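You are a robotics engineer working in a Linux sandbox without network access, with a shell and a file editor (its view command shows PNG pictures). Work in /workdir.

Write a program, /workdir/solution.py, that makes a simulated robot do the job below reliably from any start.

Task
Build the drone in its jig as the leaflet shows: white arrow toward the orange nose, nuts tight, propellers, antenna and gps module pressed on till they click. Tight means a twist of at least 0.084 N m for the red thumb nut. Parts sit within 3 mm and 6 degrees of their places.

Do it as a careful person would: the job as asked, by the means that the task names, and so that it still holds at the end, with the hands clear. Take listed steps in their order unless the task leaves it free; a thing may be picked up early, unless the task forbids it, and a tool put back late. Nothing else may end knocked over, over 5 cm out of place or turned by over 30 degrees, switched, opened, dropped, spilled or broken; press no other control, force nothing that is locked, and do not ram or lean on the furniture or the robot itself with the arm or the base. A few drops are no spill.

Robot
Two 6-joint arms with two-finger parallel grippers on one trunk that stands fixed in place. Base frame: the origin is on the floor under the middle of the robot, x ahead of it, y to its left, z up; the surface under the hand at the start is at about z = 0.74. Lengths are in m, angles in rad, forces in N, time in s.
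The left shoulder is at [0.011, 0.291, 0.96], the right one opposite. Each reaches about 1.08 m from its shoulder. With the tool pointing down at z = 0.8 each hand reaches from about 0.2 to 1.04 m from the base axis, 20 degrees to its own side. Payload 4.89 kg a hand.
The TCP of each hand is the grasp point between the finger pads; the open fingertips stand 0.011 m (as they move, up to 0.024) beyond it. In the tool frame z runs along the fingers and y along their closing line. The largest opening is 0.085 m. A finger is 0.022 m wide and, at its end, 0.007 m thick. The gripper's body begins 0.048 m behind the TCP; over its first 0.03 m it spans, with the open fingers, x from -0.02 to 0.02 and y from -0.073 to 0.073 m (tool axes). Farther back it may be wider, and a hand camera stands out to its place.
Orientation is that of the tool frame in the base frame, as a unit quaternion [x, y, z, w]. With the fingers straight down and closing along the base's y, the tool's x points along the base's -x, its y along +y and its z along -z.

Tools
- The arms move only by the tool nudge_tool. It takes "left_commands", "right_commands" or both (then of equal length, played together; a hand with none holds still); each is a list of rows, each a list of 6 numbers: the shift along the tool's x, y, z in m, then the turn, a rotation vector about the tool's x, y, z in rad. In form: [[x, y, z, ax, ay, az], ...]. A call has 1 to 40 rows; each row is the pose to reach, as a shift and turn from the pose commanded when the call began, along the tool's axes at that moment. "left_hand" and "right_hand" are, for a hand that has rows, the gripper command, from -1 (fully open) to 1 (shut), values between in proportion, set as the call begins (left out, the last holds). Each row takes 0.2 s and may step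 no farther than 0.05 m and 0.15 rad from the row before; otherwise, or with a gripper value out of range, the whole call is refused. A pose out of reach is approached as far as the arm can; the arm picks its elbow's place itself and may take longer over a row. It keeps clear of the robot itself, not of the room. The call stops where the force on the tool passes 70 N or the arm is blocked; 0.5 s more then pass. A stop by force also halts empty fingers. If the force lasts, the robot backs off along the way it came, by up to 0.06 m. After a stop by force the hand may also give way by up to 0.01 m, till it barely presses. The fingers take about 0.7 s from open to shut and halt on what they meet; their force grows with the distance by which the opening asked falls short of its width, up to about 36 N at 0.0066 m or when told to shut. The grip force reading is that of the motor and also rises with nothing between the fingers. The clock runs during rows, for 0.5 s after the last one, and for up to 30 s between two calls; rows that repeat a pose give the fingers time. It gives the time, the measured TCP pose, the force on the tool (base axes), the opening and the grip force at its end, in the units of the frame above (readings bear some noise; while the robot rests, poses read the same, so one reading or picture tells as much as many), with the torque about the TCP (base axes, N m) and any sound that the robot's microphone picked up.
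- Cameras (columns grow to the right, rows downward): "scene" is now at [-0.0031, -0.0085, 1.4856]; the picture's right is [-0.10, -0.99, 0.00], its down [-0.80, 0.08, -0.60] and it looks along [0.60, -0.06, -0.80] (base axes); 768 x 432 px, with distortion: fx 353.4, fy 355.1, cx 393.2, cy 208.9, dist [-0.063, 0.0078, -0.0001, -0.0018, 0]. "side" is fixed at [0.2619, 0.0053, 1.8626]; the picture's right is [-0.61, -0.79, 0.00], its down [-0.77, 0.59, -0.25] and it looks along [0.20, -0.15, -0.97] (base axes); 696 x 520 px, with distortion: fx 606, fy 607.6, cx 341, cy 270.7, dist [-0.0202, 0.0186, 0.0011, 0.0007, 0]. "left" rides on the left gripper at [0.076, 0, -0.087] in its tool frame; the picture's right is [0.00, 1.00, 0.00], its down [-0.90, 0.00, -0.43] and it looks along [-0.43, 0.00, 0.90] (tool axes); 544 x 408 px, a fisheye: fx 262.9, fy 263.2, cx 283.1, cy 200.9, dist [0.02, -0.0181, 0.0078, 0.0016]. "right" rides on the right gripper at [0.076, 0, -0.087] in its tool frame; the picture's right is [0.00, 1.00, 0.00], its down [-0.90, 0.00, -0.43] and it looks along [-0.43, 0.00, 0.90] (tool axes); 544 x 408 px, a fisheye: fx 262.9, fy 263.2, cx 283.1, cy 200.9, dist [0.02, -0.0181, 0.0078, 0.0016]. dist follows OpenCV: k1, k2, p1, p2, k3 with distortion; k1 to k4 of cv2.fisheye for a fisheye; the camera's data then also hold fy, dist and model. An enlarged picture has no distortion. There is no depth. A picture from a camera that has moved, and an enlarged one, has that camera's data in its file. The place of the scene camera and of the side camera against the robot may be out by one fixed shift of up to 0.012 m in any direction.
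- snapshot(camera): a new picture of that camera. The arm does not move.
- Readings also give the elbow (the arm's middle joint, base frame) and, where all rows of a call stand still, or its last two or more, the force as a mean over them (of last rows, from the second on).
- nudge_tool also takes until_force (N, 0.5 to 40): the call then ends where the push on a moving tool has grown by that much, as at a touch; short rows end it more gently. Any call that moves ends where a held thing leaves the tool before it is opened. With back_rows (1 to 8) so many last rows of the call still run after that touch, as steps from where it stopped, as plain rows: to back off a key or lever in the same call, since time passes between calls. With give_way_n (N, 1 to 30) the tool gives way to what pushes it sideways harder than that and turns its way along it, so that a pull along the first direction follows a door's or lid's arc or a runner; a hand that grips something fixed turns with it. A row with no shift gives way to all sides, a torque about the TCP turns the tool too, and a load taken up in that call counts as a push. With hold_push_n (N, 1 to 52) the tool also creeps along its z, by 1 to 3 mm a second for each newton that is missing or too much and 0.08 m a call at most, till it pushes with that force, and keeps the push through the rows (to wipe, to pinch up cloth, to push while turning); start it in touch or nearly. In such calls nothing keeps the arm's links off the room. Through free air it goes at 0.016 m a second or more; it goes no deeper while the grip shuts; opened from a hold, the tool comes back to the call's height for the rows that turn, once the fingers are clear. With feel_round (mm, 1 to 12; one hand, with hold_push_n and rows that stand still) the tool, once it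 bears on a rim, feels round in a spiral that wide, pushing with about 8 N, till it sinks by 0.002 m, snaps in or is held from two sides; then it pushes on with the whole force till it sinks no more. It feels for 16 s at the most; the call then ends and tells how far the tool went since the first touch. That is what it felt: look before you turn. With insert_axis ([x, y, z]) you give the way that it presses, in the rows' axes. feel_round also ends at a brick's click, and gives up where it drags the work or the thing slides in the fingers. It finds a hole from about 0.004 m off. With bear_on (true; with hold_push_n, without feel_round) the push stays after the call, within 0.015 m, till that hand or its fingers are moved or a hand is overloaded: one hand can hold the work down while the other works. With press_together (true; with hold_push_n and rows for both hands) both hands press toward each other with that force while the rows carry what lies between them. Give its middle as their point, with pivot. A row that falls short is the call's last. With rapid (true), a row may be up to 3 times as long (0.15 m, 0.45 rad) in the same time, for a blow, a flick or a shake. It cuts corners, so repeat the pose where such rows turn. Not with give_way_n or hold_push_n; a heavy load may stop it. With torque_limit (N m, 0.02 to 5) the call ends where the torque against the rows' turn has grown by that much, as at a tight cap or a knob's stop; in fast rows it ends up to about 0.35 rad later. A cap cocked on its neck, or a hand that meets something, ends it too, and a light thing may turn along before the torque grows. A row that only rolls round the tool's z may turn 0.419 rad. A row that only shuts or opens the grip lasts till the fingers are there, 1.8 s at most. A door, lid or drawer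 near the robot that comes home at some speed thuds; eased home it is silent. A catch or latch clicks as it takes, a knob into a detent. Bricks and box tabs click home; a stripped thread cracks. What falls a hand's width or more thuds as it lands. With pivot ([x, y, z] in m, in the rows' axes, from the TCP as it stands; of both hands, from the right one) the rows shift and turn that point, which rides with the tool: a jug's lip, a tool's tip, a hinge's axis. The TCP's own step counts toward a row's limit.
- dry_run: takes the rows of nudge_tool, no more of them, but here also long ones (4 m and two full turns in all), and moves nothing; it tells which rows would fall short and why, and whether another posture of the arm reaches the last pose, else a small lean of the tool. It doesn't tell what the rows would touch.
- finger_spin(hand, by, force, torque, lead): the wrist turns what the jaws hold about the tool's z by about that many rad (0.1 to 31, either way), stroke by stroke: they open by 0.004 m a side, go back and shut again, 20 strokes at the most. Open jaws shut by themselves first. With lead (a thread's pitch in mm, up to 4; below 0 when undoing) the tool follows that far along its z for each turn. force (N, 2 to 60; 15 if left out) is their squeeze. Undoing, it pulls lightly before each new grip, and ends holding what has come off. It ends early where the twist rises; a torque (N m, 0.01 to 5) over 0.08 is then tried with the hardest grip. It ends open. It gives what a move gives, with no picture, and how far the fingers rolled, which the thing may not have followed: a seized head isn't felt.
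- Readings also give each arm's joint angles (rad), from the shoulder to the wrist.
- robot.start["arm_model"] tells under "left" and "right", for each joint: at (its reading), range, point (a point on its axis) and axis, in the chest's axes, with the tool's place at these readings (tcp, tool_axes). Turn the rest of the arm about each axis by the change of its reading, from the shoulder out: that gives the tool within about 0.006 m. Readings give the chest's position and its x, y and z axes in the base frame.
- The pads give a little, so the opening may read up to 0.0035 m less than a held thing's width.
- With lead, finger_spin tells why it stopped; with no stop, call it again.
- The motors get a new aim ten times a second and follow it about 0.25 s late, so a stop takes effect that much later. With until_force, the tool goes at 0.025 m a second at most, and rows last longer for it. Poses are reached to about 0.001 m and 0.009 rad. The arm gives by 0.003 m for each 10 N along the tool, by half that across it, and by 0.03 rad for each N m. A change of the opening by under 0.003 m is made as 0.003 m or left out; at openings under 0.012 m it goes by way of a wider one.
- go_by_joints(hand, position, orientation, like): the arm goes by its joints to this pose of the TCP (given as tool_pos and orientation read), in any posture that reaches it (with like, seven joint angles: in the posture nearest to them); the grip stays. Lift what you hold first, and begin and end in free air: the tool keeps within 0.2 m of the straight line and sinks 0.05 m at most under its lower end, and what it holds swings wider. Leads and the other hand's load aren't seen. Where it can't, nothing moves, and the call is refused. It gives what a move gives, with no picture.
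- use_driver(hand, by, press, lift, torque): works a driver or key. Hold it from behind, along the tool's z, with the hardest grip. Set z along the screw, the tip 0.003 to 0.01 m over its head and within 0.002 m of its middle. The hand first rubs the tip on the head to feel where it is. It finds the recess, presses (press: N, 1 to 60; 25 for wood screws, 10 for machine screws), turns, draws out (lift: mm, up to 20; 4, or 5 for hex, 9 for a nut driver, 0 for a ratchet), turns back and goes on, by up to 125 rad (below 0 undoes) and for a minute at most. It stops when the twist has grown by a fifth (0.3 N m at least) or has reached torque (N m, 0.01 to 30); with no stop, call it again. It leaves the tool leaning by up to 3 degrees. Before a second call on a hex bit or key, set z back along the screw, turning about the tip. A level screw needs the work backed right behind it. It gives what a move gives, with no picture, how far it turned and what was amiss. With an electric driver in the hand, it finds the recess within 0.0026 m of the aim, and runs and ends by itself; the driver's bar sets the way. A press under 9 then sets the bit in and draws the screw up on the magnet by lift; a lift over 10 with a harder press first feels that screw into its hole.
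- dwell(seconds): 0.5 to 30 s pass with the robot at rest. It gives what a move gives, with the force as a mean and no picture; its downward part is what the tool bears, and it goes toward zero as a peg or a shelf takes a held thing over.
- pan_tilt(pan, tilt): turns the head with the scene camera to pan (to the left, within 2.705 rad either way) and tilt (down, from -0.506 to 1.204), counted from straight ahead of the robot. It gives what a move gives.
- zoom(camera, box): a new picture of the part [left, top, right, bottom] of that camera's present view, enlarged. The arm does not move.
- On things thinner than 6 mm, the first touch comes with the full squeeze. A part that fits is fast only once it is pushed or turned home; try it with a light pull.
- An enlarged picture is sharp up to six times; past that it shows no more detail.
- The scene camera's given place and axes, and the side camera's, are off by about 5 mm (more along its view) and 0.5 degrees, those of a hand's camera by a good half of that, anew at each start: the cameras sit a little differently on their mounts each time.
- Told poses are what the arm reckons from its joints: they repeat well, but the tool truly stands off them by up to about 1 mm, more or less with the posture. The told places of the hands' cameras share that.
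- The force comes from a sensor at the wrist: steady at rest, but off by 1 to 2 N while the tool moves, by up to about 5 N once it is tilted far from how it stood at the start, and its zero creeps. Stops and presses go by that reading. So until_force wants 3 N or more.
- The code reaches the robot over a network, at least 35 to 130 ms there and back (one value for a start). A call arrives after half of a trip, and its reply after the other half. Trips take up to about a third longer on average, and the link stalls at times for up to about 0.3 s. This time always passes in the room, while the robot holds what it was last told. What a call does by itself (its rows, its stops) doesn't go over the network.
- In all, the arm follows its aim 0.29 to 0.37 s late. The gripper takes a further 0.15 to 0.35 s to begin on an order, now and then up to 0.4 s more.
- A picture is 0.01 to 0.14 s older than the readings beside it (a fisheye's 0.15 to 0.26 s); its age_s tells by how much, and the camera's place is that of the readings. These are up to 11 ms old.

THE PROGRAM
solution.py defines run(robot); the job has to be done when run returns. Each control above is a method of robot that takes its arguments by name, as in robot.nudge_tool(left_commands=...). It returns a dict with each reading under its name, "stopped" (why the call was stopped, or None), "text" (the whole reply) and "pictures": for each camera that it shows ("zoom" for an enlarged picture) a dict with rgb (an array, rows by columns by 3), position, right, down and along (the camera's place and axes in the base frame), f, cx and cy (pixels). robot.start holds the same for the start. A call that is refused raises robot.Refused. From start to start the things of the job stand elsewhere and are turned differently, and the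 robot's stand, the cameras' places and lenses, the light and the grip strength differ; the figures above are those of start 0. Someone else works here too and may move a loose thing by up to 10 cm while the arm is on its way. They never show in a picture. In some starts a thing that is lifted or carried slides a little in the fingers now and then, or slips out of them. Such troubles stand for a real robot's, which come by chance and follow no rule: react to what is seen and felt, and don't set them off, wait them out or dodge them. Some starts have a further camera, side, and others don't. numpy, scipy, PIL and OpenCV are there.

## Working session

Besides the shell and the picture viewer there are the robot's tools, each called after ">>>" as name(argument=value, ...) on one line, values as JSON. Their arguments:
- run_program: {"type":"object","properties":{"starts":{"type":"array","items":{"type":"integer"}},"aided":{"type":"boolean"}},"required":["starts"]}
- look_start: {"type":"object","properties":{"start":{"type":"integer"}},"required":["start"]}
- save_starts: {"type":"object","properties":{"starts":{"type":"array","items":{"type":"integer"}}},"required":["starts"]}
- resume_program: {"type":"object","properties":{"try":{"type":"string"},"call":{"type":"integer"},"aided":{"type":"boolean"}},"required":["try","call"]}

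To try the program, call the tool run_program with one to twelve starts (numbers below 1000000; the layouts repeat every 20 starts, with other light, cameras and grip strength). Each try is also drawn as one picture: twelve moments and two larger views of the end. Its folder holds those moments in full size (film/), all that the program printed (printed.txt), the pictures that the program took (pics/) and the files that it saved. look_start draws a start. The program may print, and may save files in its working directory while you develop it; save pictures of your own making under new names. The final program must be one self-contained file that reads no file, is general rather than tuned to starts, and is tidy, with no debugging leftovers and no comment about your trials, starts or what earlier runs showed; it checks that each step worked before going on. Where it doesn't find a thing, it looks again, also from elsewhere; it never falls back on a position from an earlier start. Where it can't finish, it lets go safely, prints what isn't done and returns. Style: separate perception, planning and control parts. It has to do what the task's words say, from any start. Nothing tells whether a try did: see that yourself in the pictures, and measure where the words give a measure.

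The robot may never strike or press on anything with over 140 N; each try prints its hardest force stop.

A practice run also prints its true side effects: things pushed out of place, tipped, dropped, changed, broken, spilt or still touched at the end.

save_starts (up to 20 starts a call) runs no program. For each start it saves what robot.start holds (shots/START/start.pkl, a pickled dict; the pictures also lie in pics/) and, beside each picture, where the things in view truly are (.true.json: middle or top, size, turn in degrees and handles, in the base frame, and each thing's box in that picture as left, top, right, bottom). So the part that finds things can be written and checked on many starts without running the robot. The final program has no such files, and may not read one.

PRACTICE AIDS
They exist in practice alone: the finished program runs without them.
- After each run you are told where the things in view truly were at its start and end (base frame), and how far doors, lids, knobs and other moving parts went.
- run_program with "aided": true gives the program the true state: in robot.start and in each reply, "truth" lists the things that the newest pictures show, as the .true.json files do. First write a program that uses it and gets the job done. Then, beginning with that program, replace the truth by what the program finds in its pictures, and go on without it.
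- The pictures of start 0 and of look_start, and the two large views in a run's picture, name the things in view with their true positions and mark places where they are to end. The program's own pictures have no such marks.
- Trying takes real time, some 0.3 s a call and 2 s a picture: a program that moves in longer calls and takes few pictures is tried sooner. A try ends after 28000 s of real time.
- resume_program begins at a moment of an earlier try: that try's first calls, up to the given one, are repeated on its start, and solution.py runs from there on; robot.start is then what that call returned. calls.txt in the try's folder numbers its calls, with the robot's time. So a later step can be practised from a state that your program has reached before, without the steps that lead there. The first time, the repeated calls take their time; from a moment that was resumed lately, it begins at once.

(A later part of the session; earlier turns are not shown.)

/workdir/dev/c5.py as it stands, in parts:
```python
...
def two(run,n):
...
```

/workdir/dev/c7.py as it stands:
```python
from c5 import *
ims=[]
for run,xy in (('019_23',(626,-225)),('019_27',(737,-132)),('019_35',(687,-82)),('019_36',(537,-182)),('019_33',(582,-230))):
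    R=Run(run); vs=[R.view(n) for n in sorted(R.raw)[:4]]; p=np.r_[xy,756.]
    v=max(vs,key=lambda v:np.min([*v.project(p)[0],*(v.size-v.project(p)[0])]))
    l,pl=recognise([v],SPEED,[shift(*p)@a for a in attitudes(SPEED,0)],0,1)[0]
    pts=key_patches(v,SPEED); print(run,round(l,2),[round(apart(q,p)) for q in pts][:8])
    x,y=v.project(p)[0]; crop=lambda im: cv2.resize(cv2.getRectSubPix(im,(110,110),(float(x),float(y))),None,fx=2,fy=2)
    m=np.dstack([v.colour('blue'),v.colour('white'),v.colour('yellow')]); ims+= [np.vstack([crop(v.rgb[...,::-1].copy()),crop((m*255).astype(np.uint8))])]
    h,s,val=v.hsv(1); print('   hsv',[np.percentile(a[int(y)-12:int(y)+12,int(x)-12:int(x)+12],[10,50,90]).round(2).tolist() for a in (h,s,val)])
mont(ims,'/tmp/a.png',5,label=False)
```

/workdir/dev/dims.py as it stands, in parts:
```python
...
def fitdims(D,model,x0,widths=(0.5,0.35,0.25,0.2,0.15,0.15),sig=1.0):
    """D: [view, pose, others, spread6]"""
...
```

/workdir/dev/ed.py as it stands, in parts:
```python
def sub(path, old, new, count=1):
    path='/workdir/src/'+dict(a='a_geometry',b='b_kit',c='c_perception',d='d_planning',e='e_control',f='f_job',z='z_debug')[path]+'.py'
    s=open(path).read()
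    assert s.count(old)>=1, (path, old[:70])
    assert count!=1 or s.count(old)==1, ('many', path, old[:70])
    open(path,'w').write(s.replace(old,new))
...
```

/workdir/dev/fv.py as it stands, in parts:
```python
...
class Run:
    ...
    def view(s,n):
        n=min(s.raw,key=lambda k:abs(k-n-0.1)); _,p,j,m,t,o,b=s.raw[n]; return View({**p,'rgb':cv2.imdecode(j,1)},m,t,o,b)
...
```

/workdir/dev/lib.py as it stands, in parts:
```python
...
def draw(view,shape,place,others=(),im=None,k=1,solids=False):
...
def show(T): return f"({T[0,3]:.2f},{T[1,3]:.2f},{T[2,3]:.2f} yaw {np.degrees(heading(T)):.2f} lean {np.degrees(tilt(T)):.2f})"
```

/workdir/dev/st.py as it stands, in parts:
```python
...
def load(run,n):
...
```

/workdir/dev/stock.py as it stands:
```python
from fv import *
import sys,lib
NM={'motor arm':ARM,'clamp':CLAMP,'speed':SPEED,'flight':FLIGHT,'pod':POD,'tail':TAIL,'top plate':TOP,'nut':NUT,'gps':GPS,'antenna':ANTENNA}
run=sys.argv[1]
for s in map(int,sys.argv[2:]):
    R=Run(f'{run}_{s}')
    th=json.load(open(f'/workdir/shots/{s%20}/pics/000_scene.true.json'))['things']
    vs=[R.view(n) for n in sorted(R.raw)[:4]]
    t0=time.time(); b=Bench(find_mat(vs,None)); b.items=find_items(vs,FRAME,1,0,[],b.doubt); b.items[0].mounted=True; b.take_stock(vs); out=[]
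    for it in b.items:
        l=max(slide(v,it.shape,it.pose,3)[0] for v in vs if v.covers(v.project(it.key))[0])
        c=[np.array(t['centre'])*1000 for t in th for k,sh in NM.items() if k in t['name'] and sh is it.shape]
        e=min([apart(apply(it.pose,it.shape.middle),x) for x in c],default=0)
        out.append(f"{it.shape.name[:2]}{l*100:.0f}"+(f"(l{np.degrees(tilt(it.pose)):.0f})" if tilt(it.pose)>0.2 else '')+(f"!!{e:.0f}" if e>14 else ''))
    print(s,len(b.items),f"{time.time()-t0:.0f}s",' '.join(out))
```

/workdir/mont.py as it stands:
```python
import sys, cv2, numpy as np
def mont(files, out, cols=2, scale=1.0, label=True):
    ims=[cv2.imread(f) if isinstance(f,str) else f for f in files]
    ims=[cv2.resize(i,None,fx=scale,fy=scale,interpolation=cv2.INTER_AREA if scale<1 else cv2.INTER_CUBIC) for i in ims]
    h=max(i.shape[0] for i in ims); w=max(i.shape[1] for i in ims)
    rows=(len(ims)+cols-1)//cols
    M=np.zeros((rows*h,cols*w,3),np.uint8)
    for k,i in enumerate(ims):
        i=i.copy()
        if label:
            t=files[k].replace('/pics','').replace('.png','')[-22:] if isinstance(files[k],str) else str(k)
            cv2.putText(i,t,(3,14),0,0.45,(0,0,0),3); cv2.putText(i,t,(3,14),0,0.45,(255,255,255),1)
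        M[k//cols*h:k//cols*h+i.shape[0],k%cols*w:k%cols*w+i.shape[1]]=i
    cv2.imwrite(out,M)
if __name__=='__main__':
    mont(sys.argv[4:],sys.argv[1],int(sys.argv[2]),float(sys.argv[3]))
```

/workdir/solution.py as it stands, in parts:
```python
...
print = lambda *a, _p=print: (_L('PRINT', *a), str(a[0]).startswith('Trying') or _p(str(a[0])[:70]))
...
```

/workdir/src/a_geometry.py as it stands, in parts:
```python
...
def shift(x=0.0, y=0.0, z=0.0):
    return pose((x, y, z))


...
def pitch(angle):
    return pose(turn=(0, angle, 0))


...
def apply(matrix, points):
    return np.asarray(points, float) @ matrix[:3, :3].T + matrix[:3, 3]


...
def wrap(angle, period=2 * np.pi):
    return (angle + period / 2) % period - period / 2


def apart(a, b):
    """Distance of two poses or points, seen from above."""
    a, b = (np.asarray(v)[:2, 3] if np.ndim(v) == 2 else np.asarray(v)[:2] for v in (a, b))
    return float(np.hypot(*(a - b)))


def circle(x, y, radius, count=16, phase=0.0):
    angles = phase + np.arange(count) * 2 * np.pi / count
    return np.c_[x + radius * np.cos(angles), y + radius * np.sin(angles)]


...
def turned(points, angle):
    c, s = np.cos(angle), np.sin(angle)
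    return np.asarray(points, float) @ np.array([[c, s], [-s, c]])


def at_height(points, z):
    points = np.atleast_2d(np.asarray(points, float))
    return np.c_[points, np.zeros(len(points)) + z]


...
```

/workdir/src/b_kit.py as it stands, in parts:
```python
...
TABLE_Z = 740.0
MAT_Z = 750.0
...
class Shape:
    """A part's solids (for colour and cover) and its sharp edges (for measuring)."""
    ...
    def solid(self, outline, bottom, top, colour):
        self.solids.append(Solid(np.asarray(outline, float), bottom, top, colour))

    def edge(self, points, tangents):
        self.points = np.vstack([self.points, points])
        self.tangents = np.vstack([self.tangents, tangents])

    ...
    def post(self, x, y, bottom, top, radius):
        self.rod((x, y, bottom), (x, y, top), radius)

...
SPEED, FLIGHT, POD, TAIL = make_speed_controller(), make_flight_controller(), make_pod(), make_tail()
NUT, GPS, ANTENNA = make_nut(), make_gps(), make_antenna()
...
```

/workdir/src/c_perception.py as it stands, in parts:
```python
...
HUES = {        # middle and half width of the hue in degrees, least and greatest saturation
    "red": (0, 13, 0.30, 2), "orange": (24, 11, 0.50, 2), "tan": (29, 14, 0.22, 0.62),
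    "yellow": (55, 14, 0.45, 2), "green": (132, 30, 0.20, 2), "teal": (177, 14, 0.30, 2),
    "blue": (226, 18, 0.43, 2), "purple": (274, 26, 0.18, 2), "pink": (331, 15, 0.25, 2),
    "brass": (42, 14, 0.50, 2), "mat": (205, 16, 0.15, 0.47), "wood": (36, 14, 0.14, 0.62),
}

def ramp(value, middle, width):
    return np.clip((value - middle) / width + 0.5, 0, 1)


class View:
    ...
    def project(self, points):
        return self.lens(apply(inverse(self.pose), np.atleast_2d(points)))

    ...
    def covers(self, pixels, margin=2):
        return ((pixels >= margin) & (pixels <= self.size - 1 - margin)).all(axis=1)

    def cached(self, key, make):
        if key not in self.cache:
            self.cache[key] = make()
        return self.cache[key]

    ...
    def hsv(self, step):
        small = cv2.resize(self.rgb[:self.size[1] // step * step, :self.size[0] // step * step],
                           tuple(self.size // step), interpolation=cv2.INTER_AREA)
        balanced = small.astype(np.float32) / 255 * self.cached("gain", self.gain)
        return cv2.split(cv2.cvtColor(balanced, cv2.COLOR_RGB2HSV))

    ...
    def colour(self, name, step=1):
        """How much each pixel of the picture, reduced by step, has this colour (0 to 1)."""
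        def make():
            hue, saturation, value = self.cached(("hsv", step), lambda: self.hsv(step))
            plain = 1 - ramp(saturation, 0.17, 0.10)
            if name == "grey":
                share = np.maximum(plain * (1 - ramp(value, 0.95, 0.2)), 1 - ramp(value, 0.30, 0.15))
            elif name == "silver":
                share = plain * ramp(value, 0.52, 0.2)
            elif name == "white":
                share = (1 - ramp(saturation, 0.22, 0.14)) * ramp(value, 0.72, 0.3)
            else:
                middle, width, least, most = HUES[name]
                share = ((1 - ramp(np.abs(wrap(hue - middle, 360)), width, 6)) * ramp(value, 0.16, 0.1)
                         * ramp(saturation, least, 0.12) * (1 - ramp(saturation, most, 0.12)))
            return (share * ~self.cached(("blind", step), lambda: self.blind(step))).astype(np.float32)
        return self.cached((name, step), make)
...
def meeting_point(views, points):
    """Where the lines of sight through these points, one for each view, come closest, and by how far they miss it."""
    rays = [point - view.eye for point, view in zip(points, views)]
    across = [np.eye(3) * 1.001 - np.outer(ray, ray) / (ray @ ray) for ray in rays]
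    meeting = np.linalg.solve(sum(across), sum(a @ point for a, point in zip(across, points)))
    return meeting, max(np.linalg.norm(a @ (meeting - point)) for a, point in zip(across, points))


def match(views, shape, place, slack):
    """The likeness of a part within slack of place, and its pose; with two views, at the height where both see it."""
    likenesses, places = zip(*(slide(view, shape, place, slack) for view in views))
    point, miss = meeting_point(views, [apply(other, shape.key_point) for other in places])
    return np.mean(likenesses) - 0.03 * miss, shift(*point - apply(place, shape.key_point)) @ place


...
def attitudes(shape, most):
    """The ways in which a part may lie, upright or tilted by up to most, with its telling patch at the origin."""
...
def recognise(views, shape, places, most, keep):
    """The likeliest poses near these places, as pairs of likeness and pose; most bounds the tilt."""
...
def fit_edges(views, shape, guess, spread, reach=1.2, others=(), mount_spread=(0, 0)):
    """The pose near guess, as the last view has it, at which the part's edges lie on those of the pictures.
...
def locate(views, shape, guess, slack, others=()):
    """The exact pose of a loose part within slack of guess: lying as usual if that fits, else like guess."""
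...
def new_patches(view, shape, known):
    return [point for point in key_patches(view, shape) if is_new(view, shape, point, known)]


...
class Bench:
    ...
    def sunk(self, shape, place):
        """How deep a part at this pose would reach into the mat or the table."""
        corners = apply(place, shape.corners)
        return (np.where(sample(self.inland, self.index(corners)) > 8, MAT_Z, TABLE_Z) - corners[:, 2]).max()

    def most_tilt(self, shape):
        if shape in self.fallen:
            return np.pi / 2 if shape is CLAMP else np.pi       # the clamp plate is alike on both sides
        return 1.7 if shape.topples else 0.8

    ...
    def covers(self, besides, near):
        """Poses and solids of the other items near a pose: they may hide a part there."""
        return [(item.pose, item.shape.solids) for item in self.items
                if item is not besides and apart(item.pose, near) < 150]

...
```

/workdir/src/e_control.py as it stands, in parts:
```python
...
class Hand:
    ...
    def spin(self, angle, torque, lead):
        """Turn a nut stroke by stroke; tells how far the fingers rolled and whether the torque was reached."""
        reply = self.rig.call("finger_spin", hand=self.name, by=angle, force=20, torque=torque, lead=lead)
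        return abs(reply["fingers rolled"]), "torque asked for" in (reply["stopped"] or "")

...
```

View /tmp/a.png

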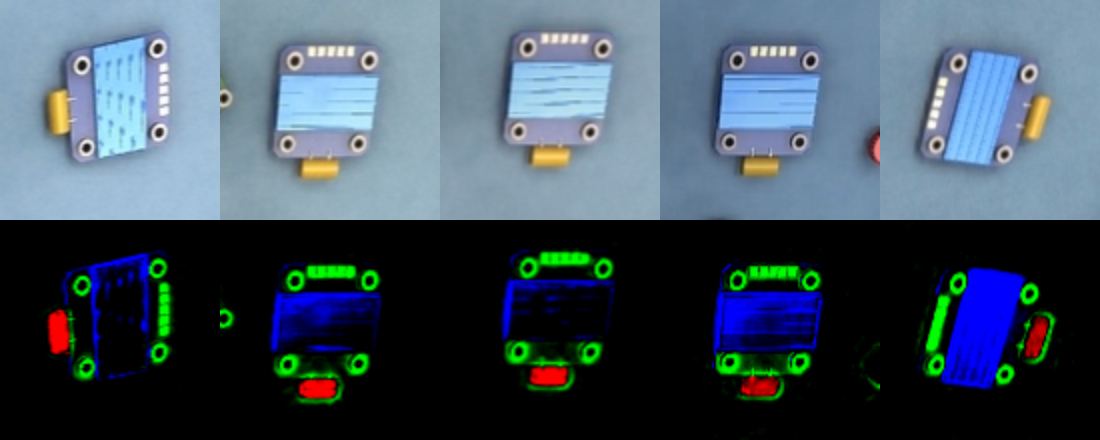

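```bash
cd /workdir/dev; cat ed.py; cat > e5.py <<'EOF'
from ed import *
sub('c','''    "blue": (226, 18, 0.43, 2), "purple": (274, 26, 0.18, 2), "pink": (331, 15, 0.25, 2),
    "brass": (42, 14, 0.50, 2), "mat": (205, 16, 0.15, 0.47), "wood": (36, 14, 0.14, 0.62),
}''','''    "azure": (226, 18, 0.47, 2), "slate": (234, 15, 0.15, 2), "purple": (274, 26, 0.18, 2),
    "pink": (331, 15, 0.25, 2), "brass": (42, 14, 0.50, 2), "sky": (208, 18, 0.24, 2),
    "mat": (205, 16, 0.15, 0.47), "wood": (36, 14, 0.14, 0.62),
}''')
sub('c','''                share = (1 - ramp(saturation, 0.22, 0.14)) * ramp(value, 0.72, 0.3)
            else:
                middle, width, least, most = HUES[name]
                share = ((1 - ramp(np.abs(wrap(hue - middle, 360)), width, 6)) * ramp(value, 0.16, 0.1)
                         * ramp(saturation, least, 0.12) * (1 - ramp(saturation, most, 0.12)))
''','''                share = (1 - ramp(saturation, 0.22, 0.14)) * ramp(value, 0.72, 0.3)
            elif name == "blue":    # anything that is deeper, redder or brighter than the blue mat
                share = np.max([band("azure"), band("slate"), band("sky") * ramp(value, 1.18, 0.12)], axis=0)
            else:
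                share = band(name)
''')
sub('c','''        def make():
            hue, saturation, value = self.cached(("hsv", step), lambda: self.hsv(step))
            plain =''','''        hue, saturation, value = self.cached(("hsv", step), lambda: self.hsv(step))

        def band(tone):
            middle, width, least, most = HUES[tone]
            return ((1 - ramp(np.abs(wrap(hue - middle, 360)), width, 6)) * ramp(value, 0.16, 0.1)
                    * ramp(saturation, least, 0.12) * (1 - ramp(saturation, most, 0.12)))

        def make():
            plain =''')
EOF
python3 e5.py; python3 c7.py; (python3 stock.py 019 21 22 23 24 27 28 29 33 34 35 36 37 > /tmp/s1.txt &  python3 stock.py 017 1 2 3 4 5 7 9 10 11 19 > /tmp/s2.txt; wait); cat /tmp/s1.txt /tmp/s2.txt; ls ../runs | tail -35 | tr '\n' ' '
```

```text
def sub(path, old, new, count=1):
    path='/workdir/src/'+dict(a='a_geometry',b='b_kit',c='c_perception',d='d_planning',e='e_control',f='f_job',z='z_debug')[path]+'.py'
    s=open(path).read()
    assert s.count(old)>=1, (path, old[:70])
    assert count!=1 or s.count(old)==1, ('many', path, old[:70])
    open(path,'w').write(s.replace(old,new))
def span(path, start, end, new):
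    """replace from the start marker up to (not including) the end marker"""
    path='/workdir/src/'+dict(a='a_geometry',b='b_kit',c='c_perception',d='d_planning',e='e_control',f='f_job',z='z_debug')[path]+'.py'
    s=open(path).read(); assert s.count(start)==1, (s.count(start), start); a=s.index(start); b=s.index(end,a) if end else len(s)
    open(path,'w').write(s[:a]+new+s[b:])
019_23 0.66 [6, 274, 219]
   hsv [[196.21, 202.43, 228.34], [0.33, 0.41, 0.51], [0.9, 1.21, 1.23]]
019_27 0.7 [6]
   hsv [[205.08, 208.34, 210.69], [0.38, 0.43, 0.47], [1.19, 1.35, 1.37]]
019_35 0.68 [7, 305]
   hsv [[202.05, 204.85, 226.97], [0.28, 0.36, 0.43], [1.01, 1.28, 1.39]]
019_36 0.7 [3, 330, 150]
   hsv [[206.99, 209.47, 212.26], [0.4, 0.44, 0.49], [1.17, 1.49, 1.55]]
019_33 0.69 [4]
   hsv [[210.59, 212.39, 221.85], [0.5, 0.55, 0.6], [1.09, 1.44, 1.47]]
21 21 11s ba79 mo71 mo67 mo63 mo60 to66 cl86 sp74 fl71 ca81 ta85 an74 th95 th96 th93 th86 gp82 pi92 pi87 ye80 ye68
22 21 6s ba79 mo68 mo68 mo64 mo60 to67 cl82 sp70 fl81 ca81 ta89 an74 th94 th93 th92 th92 gp85 pi90 pi86 ye85 ye80
23 21 6s ba80 mo72 mo72 mo68 mo64 to66 cl86 sp67 fl81 ca87 ta85 an75 th93 th92 th89 th91 gp86 pi85 pi77 ye81 ye59
24 21 16s ba79 mo70 mo70 mo66 mo65(l18) to66 cl85 sp73 fl61 ca87 ta89 an73 th93 th92 th91 th91 gp84 pi89 pi85 ye84 ye84
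27 21 17s ba78 mo71 mo64 mo55 mo55 to67 cl85 sp72 fl79 ca75 ta86 an74 th95 th92 th91 th87 gp86 pi89 pi80 ye79 ye78
28 21 6s ba79 mo69 mo69 mo63 mo61 to67 cl84 sp64 fl68 ca76 ta87 an75 th94 th93 th90 th90 gp82 pi89 pi80 ye77 ye65
29 21 6s ba78 mo74 mo69 mo67 mo63 to67 cl86 sp75 fl76 ca86 ta87 an73 th93 th91 th89 th86 gp88 pi94 pi61 ye82 ye80
33 21 13s ba78 mo70 mo64 mo60 mo59 to70 cl86 sp69 fl78 ca87 ta87 an73 th96 th92 th91 th89 gp84 pi89 pi88 ye84 ye68
34 21 9s ba79 mo74 mo63 mo61 mo60 to66 cl84 sp69 fl53 ca88 ta83 an74 th94 th92 th87 th86 gp79 pi90 pi90 ye86 ye80
35 21 14s ba78 mo67 mo63 mo62 mo59 to66 cl83 sp66 fl78 ca79 ta87 an74 th92 th90 th89 th88 gp83 pi92 pi79 ye77 ye71
36 21 6s ba78 mo73 mo68 mo66 mo65 to70 cl85 sp70 fl78 ca78 ta83 an74 th94 th93 th91 th89 gp81 pi91 pi87 ye83 ye81
37 21 10s ba78 mo68 mo66 mo66 mo60 to69 cl87 sp71 fl78 ca87 ta86 an73 th96 th91 th90 th87 gp82 pi93 pi88 ye86 ye68
1 21 13s ba77 mo69 mo68 mo64 mo59 to70 cl85 sp75 fl79 ca80 ta87 an75 th95 th94 th92 th85 gp88 pi90 pi87 ye83 ye70
2 21 10s ba79 mo68 mo68 mo64 mo59 to70 cl83 sp72 fl82 ca81 ta87 an76 th92 th93 th92 th92 gp90 pi89 pi88 ye87 ye83
3 21 16s ba76 mo69 mo68 mo64 mo62 to68 cl85 sp40 fl81 ca83 ta86 an75 th93 th88 th86 th84 gp88 pi91 pi83 ye80 ye62
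4 21 15s ba77 mo73 mo68 mo63 mo65(l14)!!17 to66 cl83 sp69 fl77 ca78 ta85 an73 th93 th90 th88 th88 gp82 pi88 pi85 ye86 ye80
5 21 8s ba79 mo71 mo70 mo61 mo61 to69 cl86 sp69 fl79 ca77 ta87 an75 th92 th92 th92 th91 gp47 pi90 pi64 ye83 ye82
7 21 19s ba78 mo66 mo63 mo63(l18) mo53 to70 cl86 sp71 fl76 ca81 ta85 an75 th93 th92 th92 th89 gp85 pi90 pi88 ye85 ye86
016_start19 016_start8 016_start9 017_start1 017_start10 017_start11 017_start19 017_start2 017_start3 017_start4 017_start5 017_start7 017_start8 018_start20 018_start26 018_start29 018_start32 018_start33 018_start34 018_start35 018_start36 018_start37 018_start38 019_start21 019_start22 019_start23 019_start24 019_start27 019_start28 019_start29 019_start33 019_start34 019_start35 019_start36 019_start37 Traceback (most recent call last):
  File "/workdir/dev/stock.py", line 9, in <module>
    t0=time.time(); b=Bench(find_mat(vs,None)); b.items=find_items(vs,FRAME,1,0,[],b.doubt); b.items[0].mounted=True; b.take_stock(vs); out=[]
                      ~~~~~^^^^^^^^^^^^^^^^^^^
  File "/workdir/src/c_perception.py", line 574, in __init__
    self.low = mat.min(axis=0) - 240
               ^^^^^^^
AttributeError: 'NoneType' object has no attribute 'min'
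```

```bash
cd /workdir/dev; sed -i "s/for run,xy in .*/for run,xy in (('017_3',(626,-225)),('019_34',None),('017_5',None),('019_24',None)):/" c7.py; cat > c8.py <<'EOF'
from c5 import *
ims=[]
for run,key,sh in (('017_3','speed',SPEED),('019_34','flight',FLIGHT),('017_5','gps',GPS),('019_24','flight',FLIGHT)):
    s=int(run.split('_')[1]); th=json.load(open(f'/workdir/shots/{s%20}/pics/000_scene.true.json'))['things']
    p=[np.array(t['centre'])*1000 for t in th if key in t['name']][0]
    R=Run(run); vs=[R.view(n) for n in sorted(R.raw)[:4]]
    v=max(vs,key=lambda v:np.min([*v.project(p)[0],*(v.size-v.project(p)[0])]))
    x,y=v.project(p)[0]; crop=lambda im: cv2.resize(cv2.getRectSubPix(im,(110,110),(float(x),float(y))),None,fx=2,fy=2)
    m=np.dstack([v.colour(sh.key_colour),v.colour('white'),v.colour('yellow')]); ims+= [np.vstack([crop(v.rgb[...,::-1].copy()),crop((m*255).astype(np.uint8))])]
    h,s,val=v.hsv(1); print('   hsv',[np.percentile(a[int(y)-12:int(y)+12,int(x)-12:int(x)+12],[10,50,90]).round(2).tolist() for a in (h,s,val)])
mont(ims,'/tmp/a.png',5,label=False)
EOF
python3 c8.py
```

```text
   hsv [[188.01, 198.27, 226.02], [0.3, 0.36, 0.46], [0.88, 1.04, 1.09]]
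   hsv [[109.72, 128.85, 138.02], [0.03, 0.16, 0.24], [0.69, 0.83, 1.22]]
   hsv [[27.12, 31.42, 35.16], [0.09, 0.27, 0.42], [0.55, 1.11, 1.52]]
   hsv [[94.06, 127.39, 135.97], [0.04, 0.19, 0.24], [0.48, 0.8, 1.23]]
```

View /tmp/a.png

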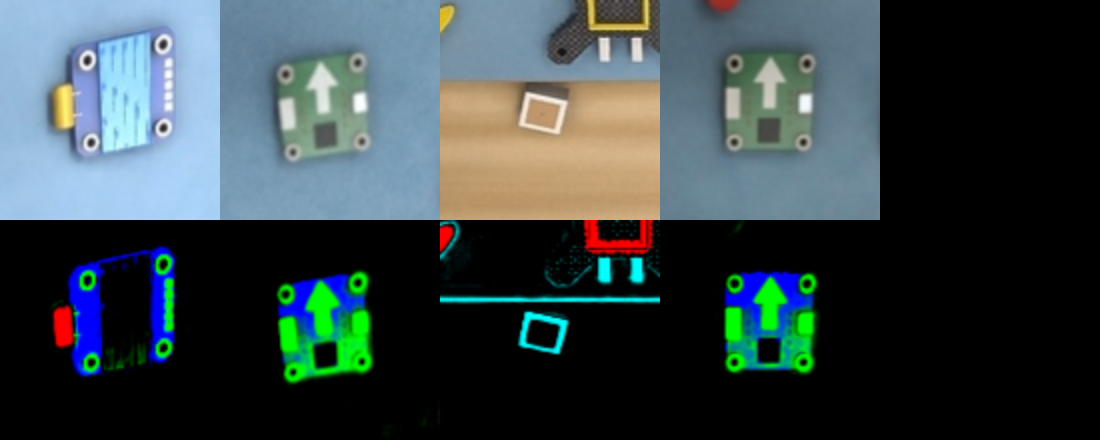

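```bash
cd /workdir/dev; python3 - <<'EOF'
from ed import *
sub('c','"green": (132, 30, 0.20, 2)','"green": (132, 30, 0.16, 2)')
EOF
(python3 stock.py 019 24 34 28 > /tmp/s1.txt &  python3 stock.py 017 8 10 11 19 > /tmp/s2.txt; wait); cat /tmp/s1.txt /tmp/s2.txt; cat lg.sh; ./lg.sh 018_20 640 660 200 | grep -v '   fit' | head -20
```

```text
24 21 14s ba79 mo70 mo70 mo66 mo65(l18) to66 cl85 sp73 fl70 ca87 ta89 an73 th93 th92 th91 th91 gp84 pi89 pi85 ye84 ye84
34 21 5s ba79 mo74 mo63 mo61 mo60 to66 cl84 sp69 fl62 ca88 ta83 an74 th94 th92 th87 th86 gp79 pi90 pi90 ye86 ye80
28 21 6s ba79 mo69 mo69 mo63 mo61 to67 cl84 sp64 fl73 ca76 ta87 an75 th94 th93 th90 th90 gp82 pi89 pi80 ye77 ye65
8 21 17s ba79 mo69 mo68 mo67 mo59 to66 cl83 sp72 fl73 ca79 ta85 an72 th94 th94 th91 th88 gp82 pi90 pi90 ye86 ye76
10 21 5s ba78 mo70 mo65 mo62 mo61 to68 cl82 sp76 fl82 ca80 ta87 an73 th94 th94 th89 th88 gp60 pi89 pi86 ye86 ye85
11 21 8s ba76 mo70 mo67 mo66 mo66 to68 cl86 sp79 fl80 ca76 ta86 an75 th95 th88 th88 th87 gp52!!963 pi92 pi68(l27) ye71 ye66
19 21 8s ba79 mo67 mo65 mo63 mo61 to70 cl81 sp68 fl56 ca90 ta86 an74 th96 th93 th92 th92 gp83 pi92 pi86 ye83 ye81
#!/bin/bash
# lg.sh run_start from to [width]
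d=/workdir/runs/${1/_/_start}
grep -v "best_fit" $d/log.txt | awk -F'[][]' -v a=$2 -v b=$3 '$2>=a && $2<=b' | sed -e "s/'until_force': //; s/'right_hand': /h/; s/'left_hand': /h/; s/follow<//; s/advance<//" | cut -c1-${4:-200}
[640] t1027 r travel r5 {h0.393} -> (471.3,-491.7,855.5 y165.1 l0.1) F[-0.8, -0.5, 0.1] w26.0 
[642] t1028 r take r3  -> (470.3,-491.5,845.3 y165.1 l0.1) F[-0.3, 0.5, 1.2] w26.0 
[643] t1030 r take r5 {6} -> (470.2,-491.8,822.5 y165.1 l0.1) F[-0.6, -0.3, 0.8] w26.0 
[644] t1032 r set_fingers<take r1 {h1.0} -> (470.2,-491.8,822.5 y165.1 l0.1) F[-0.6, -0.4, 0.7] w16.1 
[645] t1033 r lift r5 {12} -> (470.0,-491.4,846.0 y165.1 l0.2) F[-1.1, 0.1, -0.1] w16.1 
[645]    plan right mount at [0.0, 0.0, 49.0] side 165 lean 0.0 lift 0.0 cost 0.6 item (470.2,-491.4,749.3 y-0.0 l0.1)
[646] t1037 r hover r14  -> (595.9,-279.5,868.5 y-178.6 l1.2) F[-1.1, 0.3, -0.2] w16.1 
[646]    DROP antenna row 12/20 at (594.4,-279.1,795.3 y16.4 l1.2)
[647] t1039 r hover<look_at_carrier r4 {h0.409} -> (644.9,-193.0,875.6 y-171.8 l2.2) F[-1.1, -0.3, 0.9] w25.5 
[648] t1040 r set_fingers<hover r1 {h1.0} -> (645.0,-193.4,875.7 y-171.8 l2.2) F[-0.9, -0.4, 0.7] w0.0 
[648] MISHAP the antenna has slipped out of the fingers
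[648] PRINT Trying again: the antenna has slipped out of the fingers.
[649] t1042 r free_hands r3  -> (646.8,-193.6,911.1 y-171.8 l2.2) F[-0.6, 0.0, 0.0] w0.0 
[650] t1043 r hover r3 {h-1.0} -> (679.3,-193.4,900.0 y179.9 l0.2) F[-1.3, 0.1, 0.8] w85.3 
[652] t1044 r hover r3 {h-1.0} -> (634.2,-233.0,896.6 y179.9 l0.3) F[-0.7, 0.1, 0.4] w85.3 
[654] t1048 r hover r8 {h-1.0} -> (593.0,-368.3,1090.1 y-180.0 l6.8) F[-0.5, -0.4, 0.6] w85.3 
[657] t1050 r hover r5  -> (512.1,-497.5,1050.3 y-180.0 l6.8) F[-0.7, 0.1, 0.7] w85.3 
[658] t1053 l hover r7 {h-1.0} -> (591.9,131.8,1090.1 y-180.0 l6.9) F[-0.5, -0.7, 0.2] w85.3 
[660] === antenna right at (692.9,-168.1,757.0 y-6.7 l92.2) cost 23.1 cpu 151 real 2997
```

```bash
cd /workdir/dev; cat > c9.py <<'EOF'
from c5 import *
import lib
ims=[]
for a in sys.argv[1:]:
    run,n=a.split(':'); n=int(n)
    j,hands,it,r=two(run,n); R=Run(run); b=j['bench']
    ns=sorted({f['n'] for f in R.fits if len(f['views'])==2 and 'locate' in f['who'] and 'carrier' not in f['who']}); n=min(ns,key=lambda k:abs(k-n))
    f=[f for f in R.fits if f['n']==n and len(f['views'])==2][0]; views=[R.view(k) for k in f['views']]
    print('   likeness',match(views,it.shape,r.pose,1)[0],'sunk',b.sunk(it.shape,r.pose), 'guess',show(it.pose))
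    ims+=[draw(v,it.shape,r.pose,k=0.6) for v in views]
mont(ims,'/tmp/a.png',4,label=False)
EOF
python3 c9.py 018_20:653 019_33:642
```

```text
018_20 653 antenna old (692.89,-168.14,757.01 yaw -6.72 lean 92.20) 0.81 new (692.63,-168.53,758.90 yaw 63.43 lean 92.59) 0.72 178 1.8s
   likeness 0.5000673311797529 sunk 1.9732162604205996 guess (610.80,-248.38,748.44 yaw 45.00 lean 78.54)
019_33 642 antenna old (654.09,164.65,752.54 yaw -65.86 lean 88.06) 0.64 new (574.14,82.24,754.05 yaw -45.98 lean 90.37) 0.68 225 0.9s
   likeness 0.5434427847310209 sunk 4.13063177705601 guess (653.17,167.17,752.79 yaw 90.05 lean 74.48)
```

View /tmp/a.png

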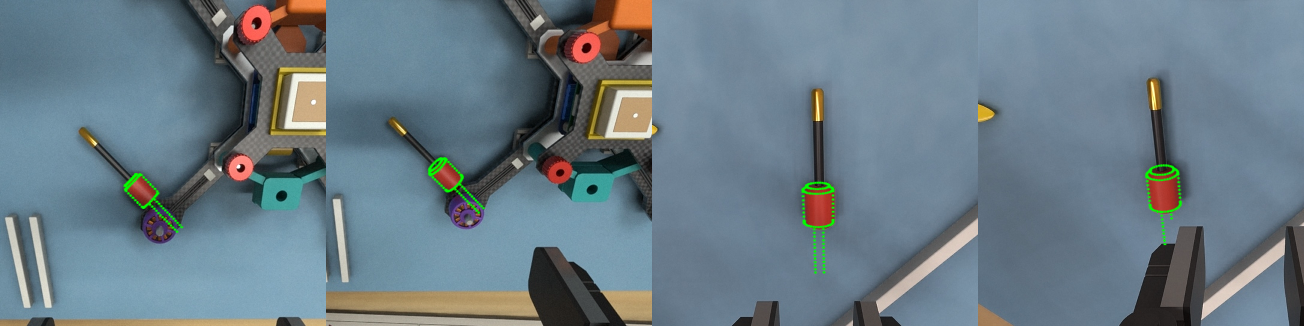

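```bash
cd /workdir/dev; cat > c10.py <<'EOF'
from c5 import *
import lib
for a in sys.argv[1:]:
    run,n=a.split(':'); n=int(n)
    j,hands,it,r=two(run,n); R=Run(run); b=j['bench']; shape=it.shape
    ns=sorted({f['n'] for f in R.fits if len(f['views'])==2 and 'locate' in f['who'] and 'carrier' not in f['who']}); n=min(ns,key=lambda k:abs(k-n))
    f=[f for f in R.fits if f['n']==n and len(f['views'])==2][0]; views=[R.view(k) for k in f['views']]
    known=[o for o in b.items if o is not it]; others=b.covers(it,it.pose); points=[]; sightings=[]
    for pair in itertools.product(*(new_patches(view, shape, known)[:6] for view in views)):
        point, miss = meeting_point(views, pair)
        if miss < 0.4 * shape.key_radius and TABLE_Z - 5 < point[2] < MAT_Z + 100: points.append(point)
    print(np.round(points,1))
    for point in sorted(points, key=lambda point: apart(point, it.key))[:3]:
        for most in (0, b.most_tilt(shape)):
            places = [shift(*point) @ attitude for attitude in attitudes(shape, most)]
            places = [place for place in places if b.sunk(shape, place) < 3 + 0.7 * shape.key_radius]
            sightings += recognise(views, shape, places, most, 6)
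    for l,p in sightings:
        ft=locate(views,shape,p,6,others); print(round(l,2),show(p),'->',show(ft.pose),round(ft.support,2),ft.points,round(match(views,shape,ft.pose,1)[0],2),round(b.sunk(shape,ft.pose),1))
    ft=locate(views,shape,it.pose,10,others); print('->',show(ft.pose),round(ft.support,2),ft.points,round(match(views,shape,ft.pose,1)[0],2),round(b.sunk(shape,ft.pose),1))
    for v in views: print([round(float(v.colour(c)[tuple(v.project(apply(it.pose,(0,0,z)))[0].astype(int)[::-1])]),2) for c,z in (('brass',6),('grey',30),('red',57))])
EOF
python3 c10.py 018_20:653 019_33:642
```

```text
018_20 653 antenna old (692.89,-168.14,757.01 yaw -6.72 lean 92.20) 0.81 new (692.63,-168.53,758.90 yaw 63.43 lean 92.59) 0.72 178 1.7s
[[ 648.7 -208.5  767.5]]
0.79 (610.82,-248.32,751.54 yaw 45.00 lean 81.41) -> (613.11,-248.45,742.15 yaw 45.71 lean 72.44) 0.68 213 0.8 10.7
0.62 (682.42,-164.28,742.51 yaw -129.91 lean 70.50) -> (692.63,-168.53,758.90 yaw 63.43 lean 92.59) 0.72 178 0.5 2.0
0.62 (682.39,-164.45,742.04 yaw -120.83 lean 70.04) -> (691.60,-167.72,758.93 yaw -0.62 lean 92.33) 0.69 178 0.5 1.6
0.64 (683.75,-166.00,740.07 yaw -150.00 lean 68.54) -> (692.07,-167.65,758.28 yaw 115.66 lean 92.58) 0.68 177 0.5 2.5
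0.5 (663.19,-169.34,802.87 yaw 75.00 lean 134.93) -> (681.01,-169.77,791.43 yaw 79.07 lean 120.36) 0.34 177 0.46 -1.3
0.64 (682.90,-168.59,734.52 yaw -155.27 lean 62.57) -> (688.84,-179.87,722.91 yaw -153.44 lean 53.17) 0.39 202 0.61 29.5
-> (613.14,-248.43,742.11 yaw 45.65 lean 72.46) 0.67 213 0.8 10.8
[1.0, 1.0, 1.0]
[1.0, 1.0, 1.0]
019_33 642 antenna old (654.09,164.65,752.54 yaw -65.86 lean 88.06) 0.64 new (574.14,82.24,754.05 yaw -45.98 lean 90.37) 0.68 225 1.0s
[[616.9 123.4 761.7]]
0.78 (655.94,164.32,757.55 yaw -144.13 lean 90.00) -> (656.62,166.60,752.35 yaw -133.93 lean 79.69) 0.45 214 0.71 0.6
0.61 (580.29,92.33,727.21 yaw 45.00 lean 55.67) -> (614.20,133.13,698.63 yaw 43.64 lean 11.01) 0.29 234 0.59 51.9
0.49 (578.90,89.98,787.50 yaw -120.00 lean 122.77) -> (579.48,84.91,780.58 yaw -113.52 lean 112.44) 0.29 178 0.47 1.9
0.6 (578.97,92.46,728.46 yaw 72.71 lean 57.58) -> (582.62,91.99,721.23 yaw 68.91 lean 50.29) 0.31 234 0.59 31.0
0.48 (580.87,90.43,791.48 yaw -150.00 lean 123.19) -> (581.00,85.34,784.21 yaw -153.47 lean 115.10) 0.29 180 0.47 0.9
0.59 (578.51,85.46,734.30 yaw 18.19 lean 67.21) -> (574.14,82.24,754.05 yaw -45.98 lean 90.37) 0.68 225 0.54 4.1
-> (656.97,166.74,752.80 yaw 101.28 lean 79.26) 0.46 212 0.72 0.1
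[0.0, 0.0, 1.0]
[0.0, 0.0, 1.0]
```

```bash
cd /workdir/dev; cat > c11.py <<'EOF'
from c5 import *
ims=[]
for run,n,p in (('018_20',653,(632,-228,757)),('019_33',642,(634,142,757))):
    R=Run(run)
    ns=sorted({f['n'] for f in R.fits if len(f['views'])==2 and 'locate' in f['who'] and 'carrier' not in f['who']}); n=min(ns,key=lambda k:abs(k-n))
    f=[f for f in R.fits if f['n']==n and len(f['views'])==2][0]; views=[R.view(k) for k in f['views']]; print(f['views'])
    for v in views:
        x,y=v.project(np.array(p,float))[0]; ims.append(cv2.resize(cv2.getRectSubPix(v.rgb[...,::-1].copy(),(260,260),(float(x),float(y))),None,fx=2,fy=2,interpolation=cv2.INTER_CUBIC))
mont(ims,'/tmp/a.png',2,label=False)
EOF
python3 c11.py
```

```text
[651, 653]
[640, 642]
```

View /tmp/a.png

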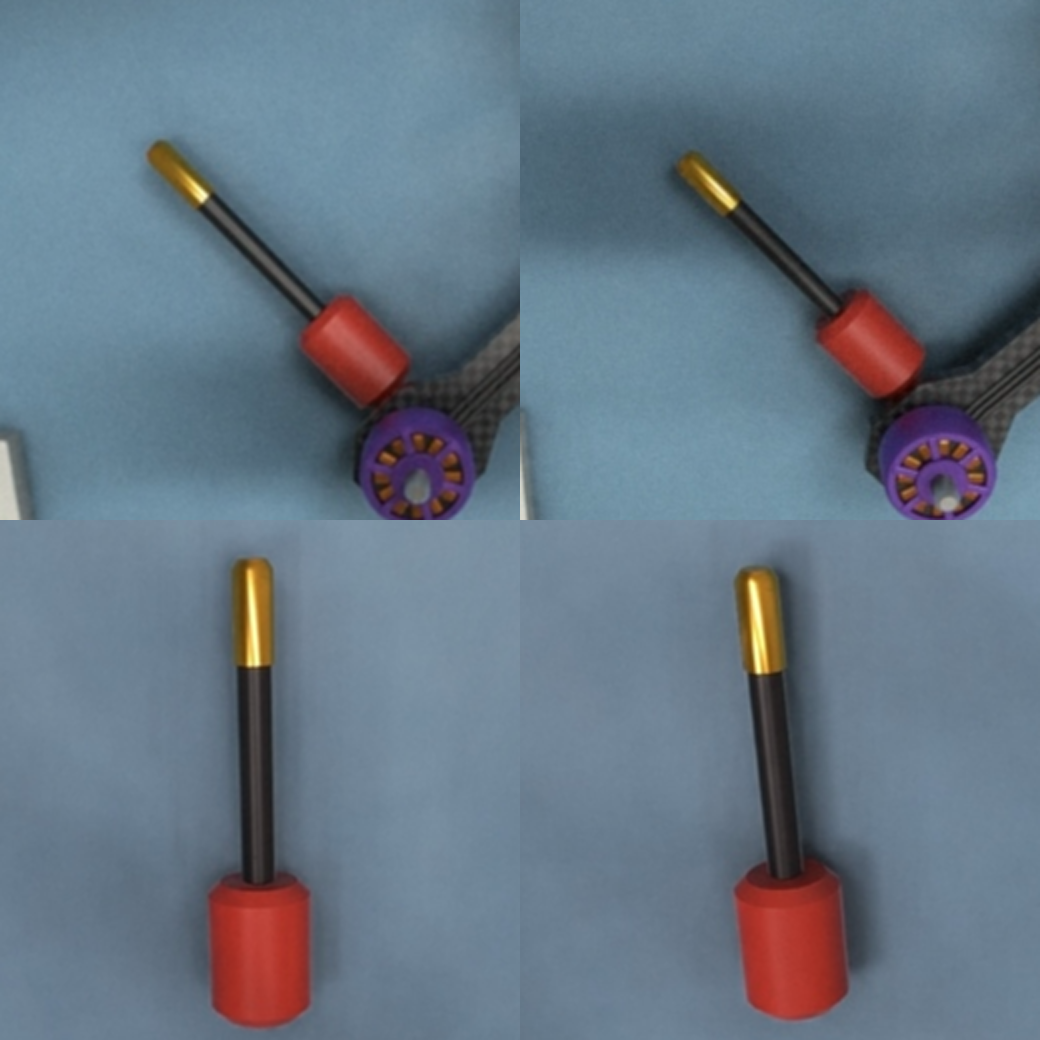

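```bash
cd /workdir/dev; cat dims.py | head -50; cat dimfit.py | head -60
```

```text
from fv import *
def fitdims(D,model,x0,widths=(0.5,0.35,0.25,0.2,0.15,0.15),sig=1.0):
    """D: [view, pose, others, spread6]"""
    x0=np.array(x0,float); x=x0.copy(); n=len(x); poses=[d[1] for d in D]; acc=[np.zeros(6) for d in D]
    for width in widths:
        H=np.eye(n)/sig**2; g=-(x-x0)/sig**2; sup=[]; s=model(x); ms=[model(x+0.01*np.eye(n)[j]) for j in range(n)]
        for i,(v,_,oth,sp) in enumerate(D):
            place=poses[i]; sh=visible_edges(v,s,place,oth)
            if sh.sum()<10: continue
            off,st,sl=edge_terms(v,s,place,sh,width); eye=apply(inverse(place),v.eye); P0=s.edges(eye)[0][sh]
            J=np.array([((m.edges(eye)[0][sh]-P0)*sl[:,:3]).sum(1)/0.01 for m in ms]).T
            A=np.c_[sl[:,:6],J]; ch=np.zeros(6); pr=np.diag(np.array(sp)**-2.)
            for _ in range(4):
                b=st*np.exp(-.5*((off-(sl[:,:6]@ch)[:,None])/width)**2); b/=b.sum(1,keepdims=True)+3
                ch=np.linalg.solve((sl[:,:6].T*b.sum(1))@sl[:,:6]/.09+pr,sl[:,:6].T@(b*off).sum(1)/.09-pr@acc[i])
            N=(A.T*b.sum(1))@A/.09; N[:6,:6]+=pr; q=A.T@(b*off).sum(1)/.09; q[:6]-=pr@acc[i]
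            K=N[6:,:6]@np.linalg.inv(N[:6,:6]); H+=N[6:,6:]-K@N[:6,6:]; g+=q[6:]-K@q[:6]; acc[i]=acc[i]+ch
            poses[i]=place@shift(*s.middle)@twist(ch)@shift(*-s.middle); sup.append(b.sum(1).mean())
        x=x+np.linalg.solve(H,g)
    print('support',np.mean(sup).round(3),x.round(2),np.sqrt(np.diag(np.linalg.inv(H))).round(2)); return x
if __name__=='__main__':
    A,B=[],[]
    for r in (1,2,3,5,7,8,10,11,19):
        R=Run(f'017_{r}'); seen=set()
        for f in R.fits:
            if f['shape']!='thumb nut' or f['n'] in seen or tilt(f['pose'])>0.03: continue
            if len(f['views'])==2 and f['support']>.7: seen.add(f['n']); T=f['pose'].copy(); T[2,3]=750 if T[2,3]>745 else 740; A.append([R.view(f['views'][-1]),T,f['others'],(1,1,.3,.002,.002,1e-4)])
            if f['who'].startswith('locate_held'): seen.add(f['n']); B.append([R.view(f['n']),f['pose'],[],(1,1,.3,.002,.002,1e-4)])
    def model(x):
        s=Shape('n',('red',(0,0,8),6.5)); s.solids=[Solid(circle(0,0,4,8),0,2.5,'red'),Solid(circle(0,0,6.3),2.8,11,'red')]
        s.edge(at_height(circle(0,0,x[0],33),x[1]),at_height(turned(circle(0,0,1,33),np.pi/2),0)); s.edge(at_height(circle(0,0,x[2],12),11),at_height(turned(circle(0,0,1,12),np.pi/2),0))
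        s.edge(at_height(circle(0,0,x[3],33),x[4]),at_height(turned(circle(0,0,1,33),np.pi/2),0)); s.post(0,0,4,10,x[5]); s.__dict__['middle']=np.array([0,0,5.5]); return s
    for D in (A,B):
        print(len(D))
        for x0 in ([6.66,11,2.3,6.76,2.5,6.88],[6.3,11,2.3,6.76,2.5,6.88]): fitdims(D,model,x0)
# development tool: fit part dimensions + camera mount to multi-view pictures
import sys, pickle
sys.path.insert(0,'/workdir/src'); sys.path.insert(0,'/workdir')
from a_geometry import *
from mont import mont
class V:
    def __init__(s,p):
        s.rgb=p['rgb']; s.f=p['f']; s.c=np.array([p['cx'],p['cy']])
        s.told=np.eye(4); R=np.array([p['right'],p['down'],p['along']]).T
        u,_,vt=np.linalg.svd(R); s.told[:3,:3]=u@vt; s.told[:3,3]=p['position']*1000
        lab=cv2.cvtColor(s.rgb.astype(np.float32)/255,cv2.COLOR_RGB2Lab)
        s.lab=cv2.GaussianBlur(lab,(0,0),0.8)
    def proj(s,mount,P):
        q=apply(inverse(s.told@mount),P); return q[:,:2]/q[:,2:]*s.f+s.c
class M:
    def __init__(s): s.P=[];s.T=[];s.posts=[];s.sol=[];s.side=[]
    def ring(s,x,y,z,r,n=20,side=0):
        a=np.arange(n)*2*np.pi/n
        s.P.append(np.c_[x+r*np.cos(a),y+r*np.sin(a),np.full(n,z)]); s.T.append(np.c_[-np.sin(a),np.cos(a),0*a])
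    def line(s,p,q,n=6,m=0.12):
        p,q=np.array(p,float),np.array(q,float); t=np.linspace(m,1-m,n)[:,None]
        s.P.append(p+(q-p)*t); s.T.append(np.tile((q-p)/np.linalg.norm(q-p),(n,1)))
    def poly(s,o,z,n=6,closed=True):
        o=at_height(o,z)
        for i in range(len(o)-(0 if closed else 1)): s.line(o[i],o[(i+1)%len(o)],n)
    def post(s,x,y,z0,z1,r0,r1=None,n=8):
        for t in np.linspace(0.1,0.9,n):
            for sg in (-1,1): s.posts.append((x,y,z0+(z1-z0)*t,sg*(r0+((r1 or r0)-r0)*t)))
    def solid(s,o,z0,z1): s.sol.append((np.array(o),z0,z1))
    def samples(s,eye):
        P=list(s.P);T=list(s.T)
        if s.posts:
            q=np.array(s.posts); d=eye[:2]-q[:,:2]; D=np.linalg.norm(d,axis=1)[:,None]; d=d/D
            r=q[:,3:]; k=np.clip(np.abs(r)/D,0,1)
            P.append(np.c_[q[:,:2]+r*np.sqrt(1-k*k)*np.c_[-d[:,1],d[:,0]]+np.abs(r)*k*d,q[:,2]]); T.append(np.tile([0,0,1.],(len(q),1)))
        return np.vstack(P),np.vstack(T)
    def visible(s,P,eye):
        vis=np.ones(len(P),bool); d=eye-P
        for o,z0,z1 in s.sol:
            c=o.mean(0); oo=c+(o-c)*(1-0.25/np.linalg.norm(o-c,axis=1)[:,None])
            t0=np.maximum((z0+0.1-P[:,2])/d[:,2],0.002); t1=(z1-0.1-P[:,2])/d[:,2]
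            vis&=~((t1>t0)&crosses(oo,P[:,:2]+d[:,:2]*t0[:,None],P[:,:2]+d[:,:2]*t1[:,None]))
        return vis
def dimfit(views,build,dims,T0,mount0,free_mount=False,free_pose=(1,1,1,0,0,1),reach=(1.5,1.0,0.6,0.4,0.25,0.15,0.1),out=None,viewslack=0.15,scale=1.0,fixed=()):
    K=list(dims); nv=len(views)
    x0=np.r_[np.zeros(12),[dims[k] for k in K],np.zeros(3*nv)]
    sig=np.r_[np.array([5,5,5,.2,.2,.2])*np.maximum(free_pose,1e-6),np.array([3,3,3,.006,.006,.006])*(1 if free_mount else 1e-6),[1e-5 if k in fixed else 1.0 for k in K],np.full(3*nv,viewslack)]
    def model(x):
        m=M(); build(m,type('D',(),dict(zip(K,x[12:12+len(K)])))); return m
    def trace(x,full=False):
        m=model(x); o=[]
        for i,v in enumerate(views):
            T=shift(*x[12+len(K)+3*i:15+len(K)+3*i])@T0@twist(x[:6]); mo=mount0@twist(x[6:12])
            eye=apply(inverse(T),(v.told@mo)[:3,3]); P,Tn=m.samples(eye); uv=v.proj(mo,apply(T,P))
            if full:
                t=v.proj(mo,apply(T,P+0.1*Tn))-uv; ln=np.linalg.norm(t,axis=1); t/=ln[:,None]
                k=v.f/np.linalg.norm(eye-P.mean(0))
                o.append((uv,np.c_[t[:,1],-t[:,0]],m.visible(P,eye)&(ln>0.02*k)&(uv>3).all(1)&(uv<np.array(v.rgb.shape[1::-1])-3).all(1),k))
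            else: o.append(uv)
        return o
```

```bash
cd /workdir/dev; cat > ant.py <<'EOF'
from dims import *
def model(x):
    s=Shape('a',('red',(0,0,59),8),symmetry=0)
    def ring(z,r,n): s.edge(at_height(circle(0,0,r,n),z),at_height(turned(circle(0,0,1,n),np.pi/2),0))
    s.solid(circle(0,0,2.9,8),1,13,'brass'); s.solid(circle(0,0,2.48,8),13,47,'grey'); s.solid(circle(0,0,6),x[0],x[2],'red'); s.solid(circle(0,0,7.8),x[2],66,'red'); s.solid(circle(0,0,6),66,68,'red')
    ring(x[0],x[1],30); ring(x[2],7.9,36); ring(66,7.9,36); ring(68,6,30)
    ring(x[3],x[4],14); ring(x[5],x[6],12)
    s.post(0,0,3,12,x[4]); s.post(0,0,16,44,2.48); s.post(0,0,51,65,7.9); s.__dict__['middle']=np.array([0,0,34.]); return s
# held antenna over the socket + lying ones
A=[]
for r in (1,2,3,5,7,8,10,19):
    R=Run(f'017_{r}'); seen=set()
    for f in R.fits:
        if f['shape']!='antenna' or f['n'] in seen: continue
        if f['support']>.6: seen.add(f['n']); A.append([R.view(f['views'][-1]),f['pose'],f['others'],(1,1,.5,.01,.01,1e-4)])
print(len(A))
B=[]
m=model([46,6,48,13.5,3,0,2])
for run,ns,T in (('018_20',(651,653),shift(611,-248.3,752.5)@spin(np.radians(45))@pitch(np.radians(80))),('019_33',(640,642),shift(656.6,166.6,752.5)@spin(np.radians(-134))@pitch(np.radians(84)))):
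    R=Run(run); vs=[R.view(n) for n in ns]; f=fit_edges(vs,m,T,(2,3,.1,.05),2.0); print(show(f.pose),f.support)
    B+=[[v,f.pose,[],(1,1,1,.005,.005,1e-4)] for v in vs]
for D in (B,A,A+B*3):
    x=fitdims(D,model,[46,6,48,13.5,3,0,2],widths=(1.2,.8,0.5,0.35,0.25,0.2,0.15,0.15))
m=model(x); ims=[]
for v,T,_,sp in B+A[:4]:
    f=fit_edges([v],m,T,(1,1,.02,.01),1.2); print(round(f.support,2)); im=draw(v,m,f.pose,k=1.5); x0,y0=v.project(apply(f.pose,(0,0,34)))[0]*1.5
    ims.append(cv2.getRectSubPix(im,(400,400),(float(x0),float(y0))))
mont(ims,'/tmp/a.png',4,label=False)
EOF
python3 ant.py
```

```text
35
(611.16,-247.78,752.85 yaw 45.06 lean 86.99) 0.69
(654.23,164.21,754.86 yaw -146.62 lean 89.88) 0.8136645962732919
support 0.745 [45.72  5.94 47.92 13.52  2.76 -0.73  0.19] [0.07 0.07 0.08 0.13 0.05 0.14 0.16]
support 0.785 [48.11  7.94 48.03 13.87  2.85  0.43  2.55] [0.07 0.02 0.06 0.15 0.02 0.24 0.06]
support 0.77 [45.72  5.99 47.98 13.53  2.84 -0.73  0.81] [0.04 0.03 0.04 0.07 0.02 0.08 0.1 ]
0.76
0.79
0.87
0.85
0.9
0.83
0.82
0.85
```

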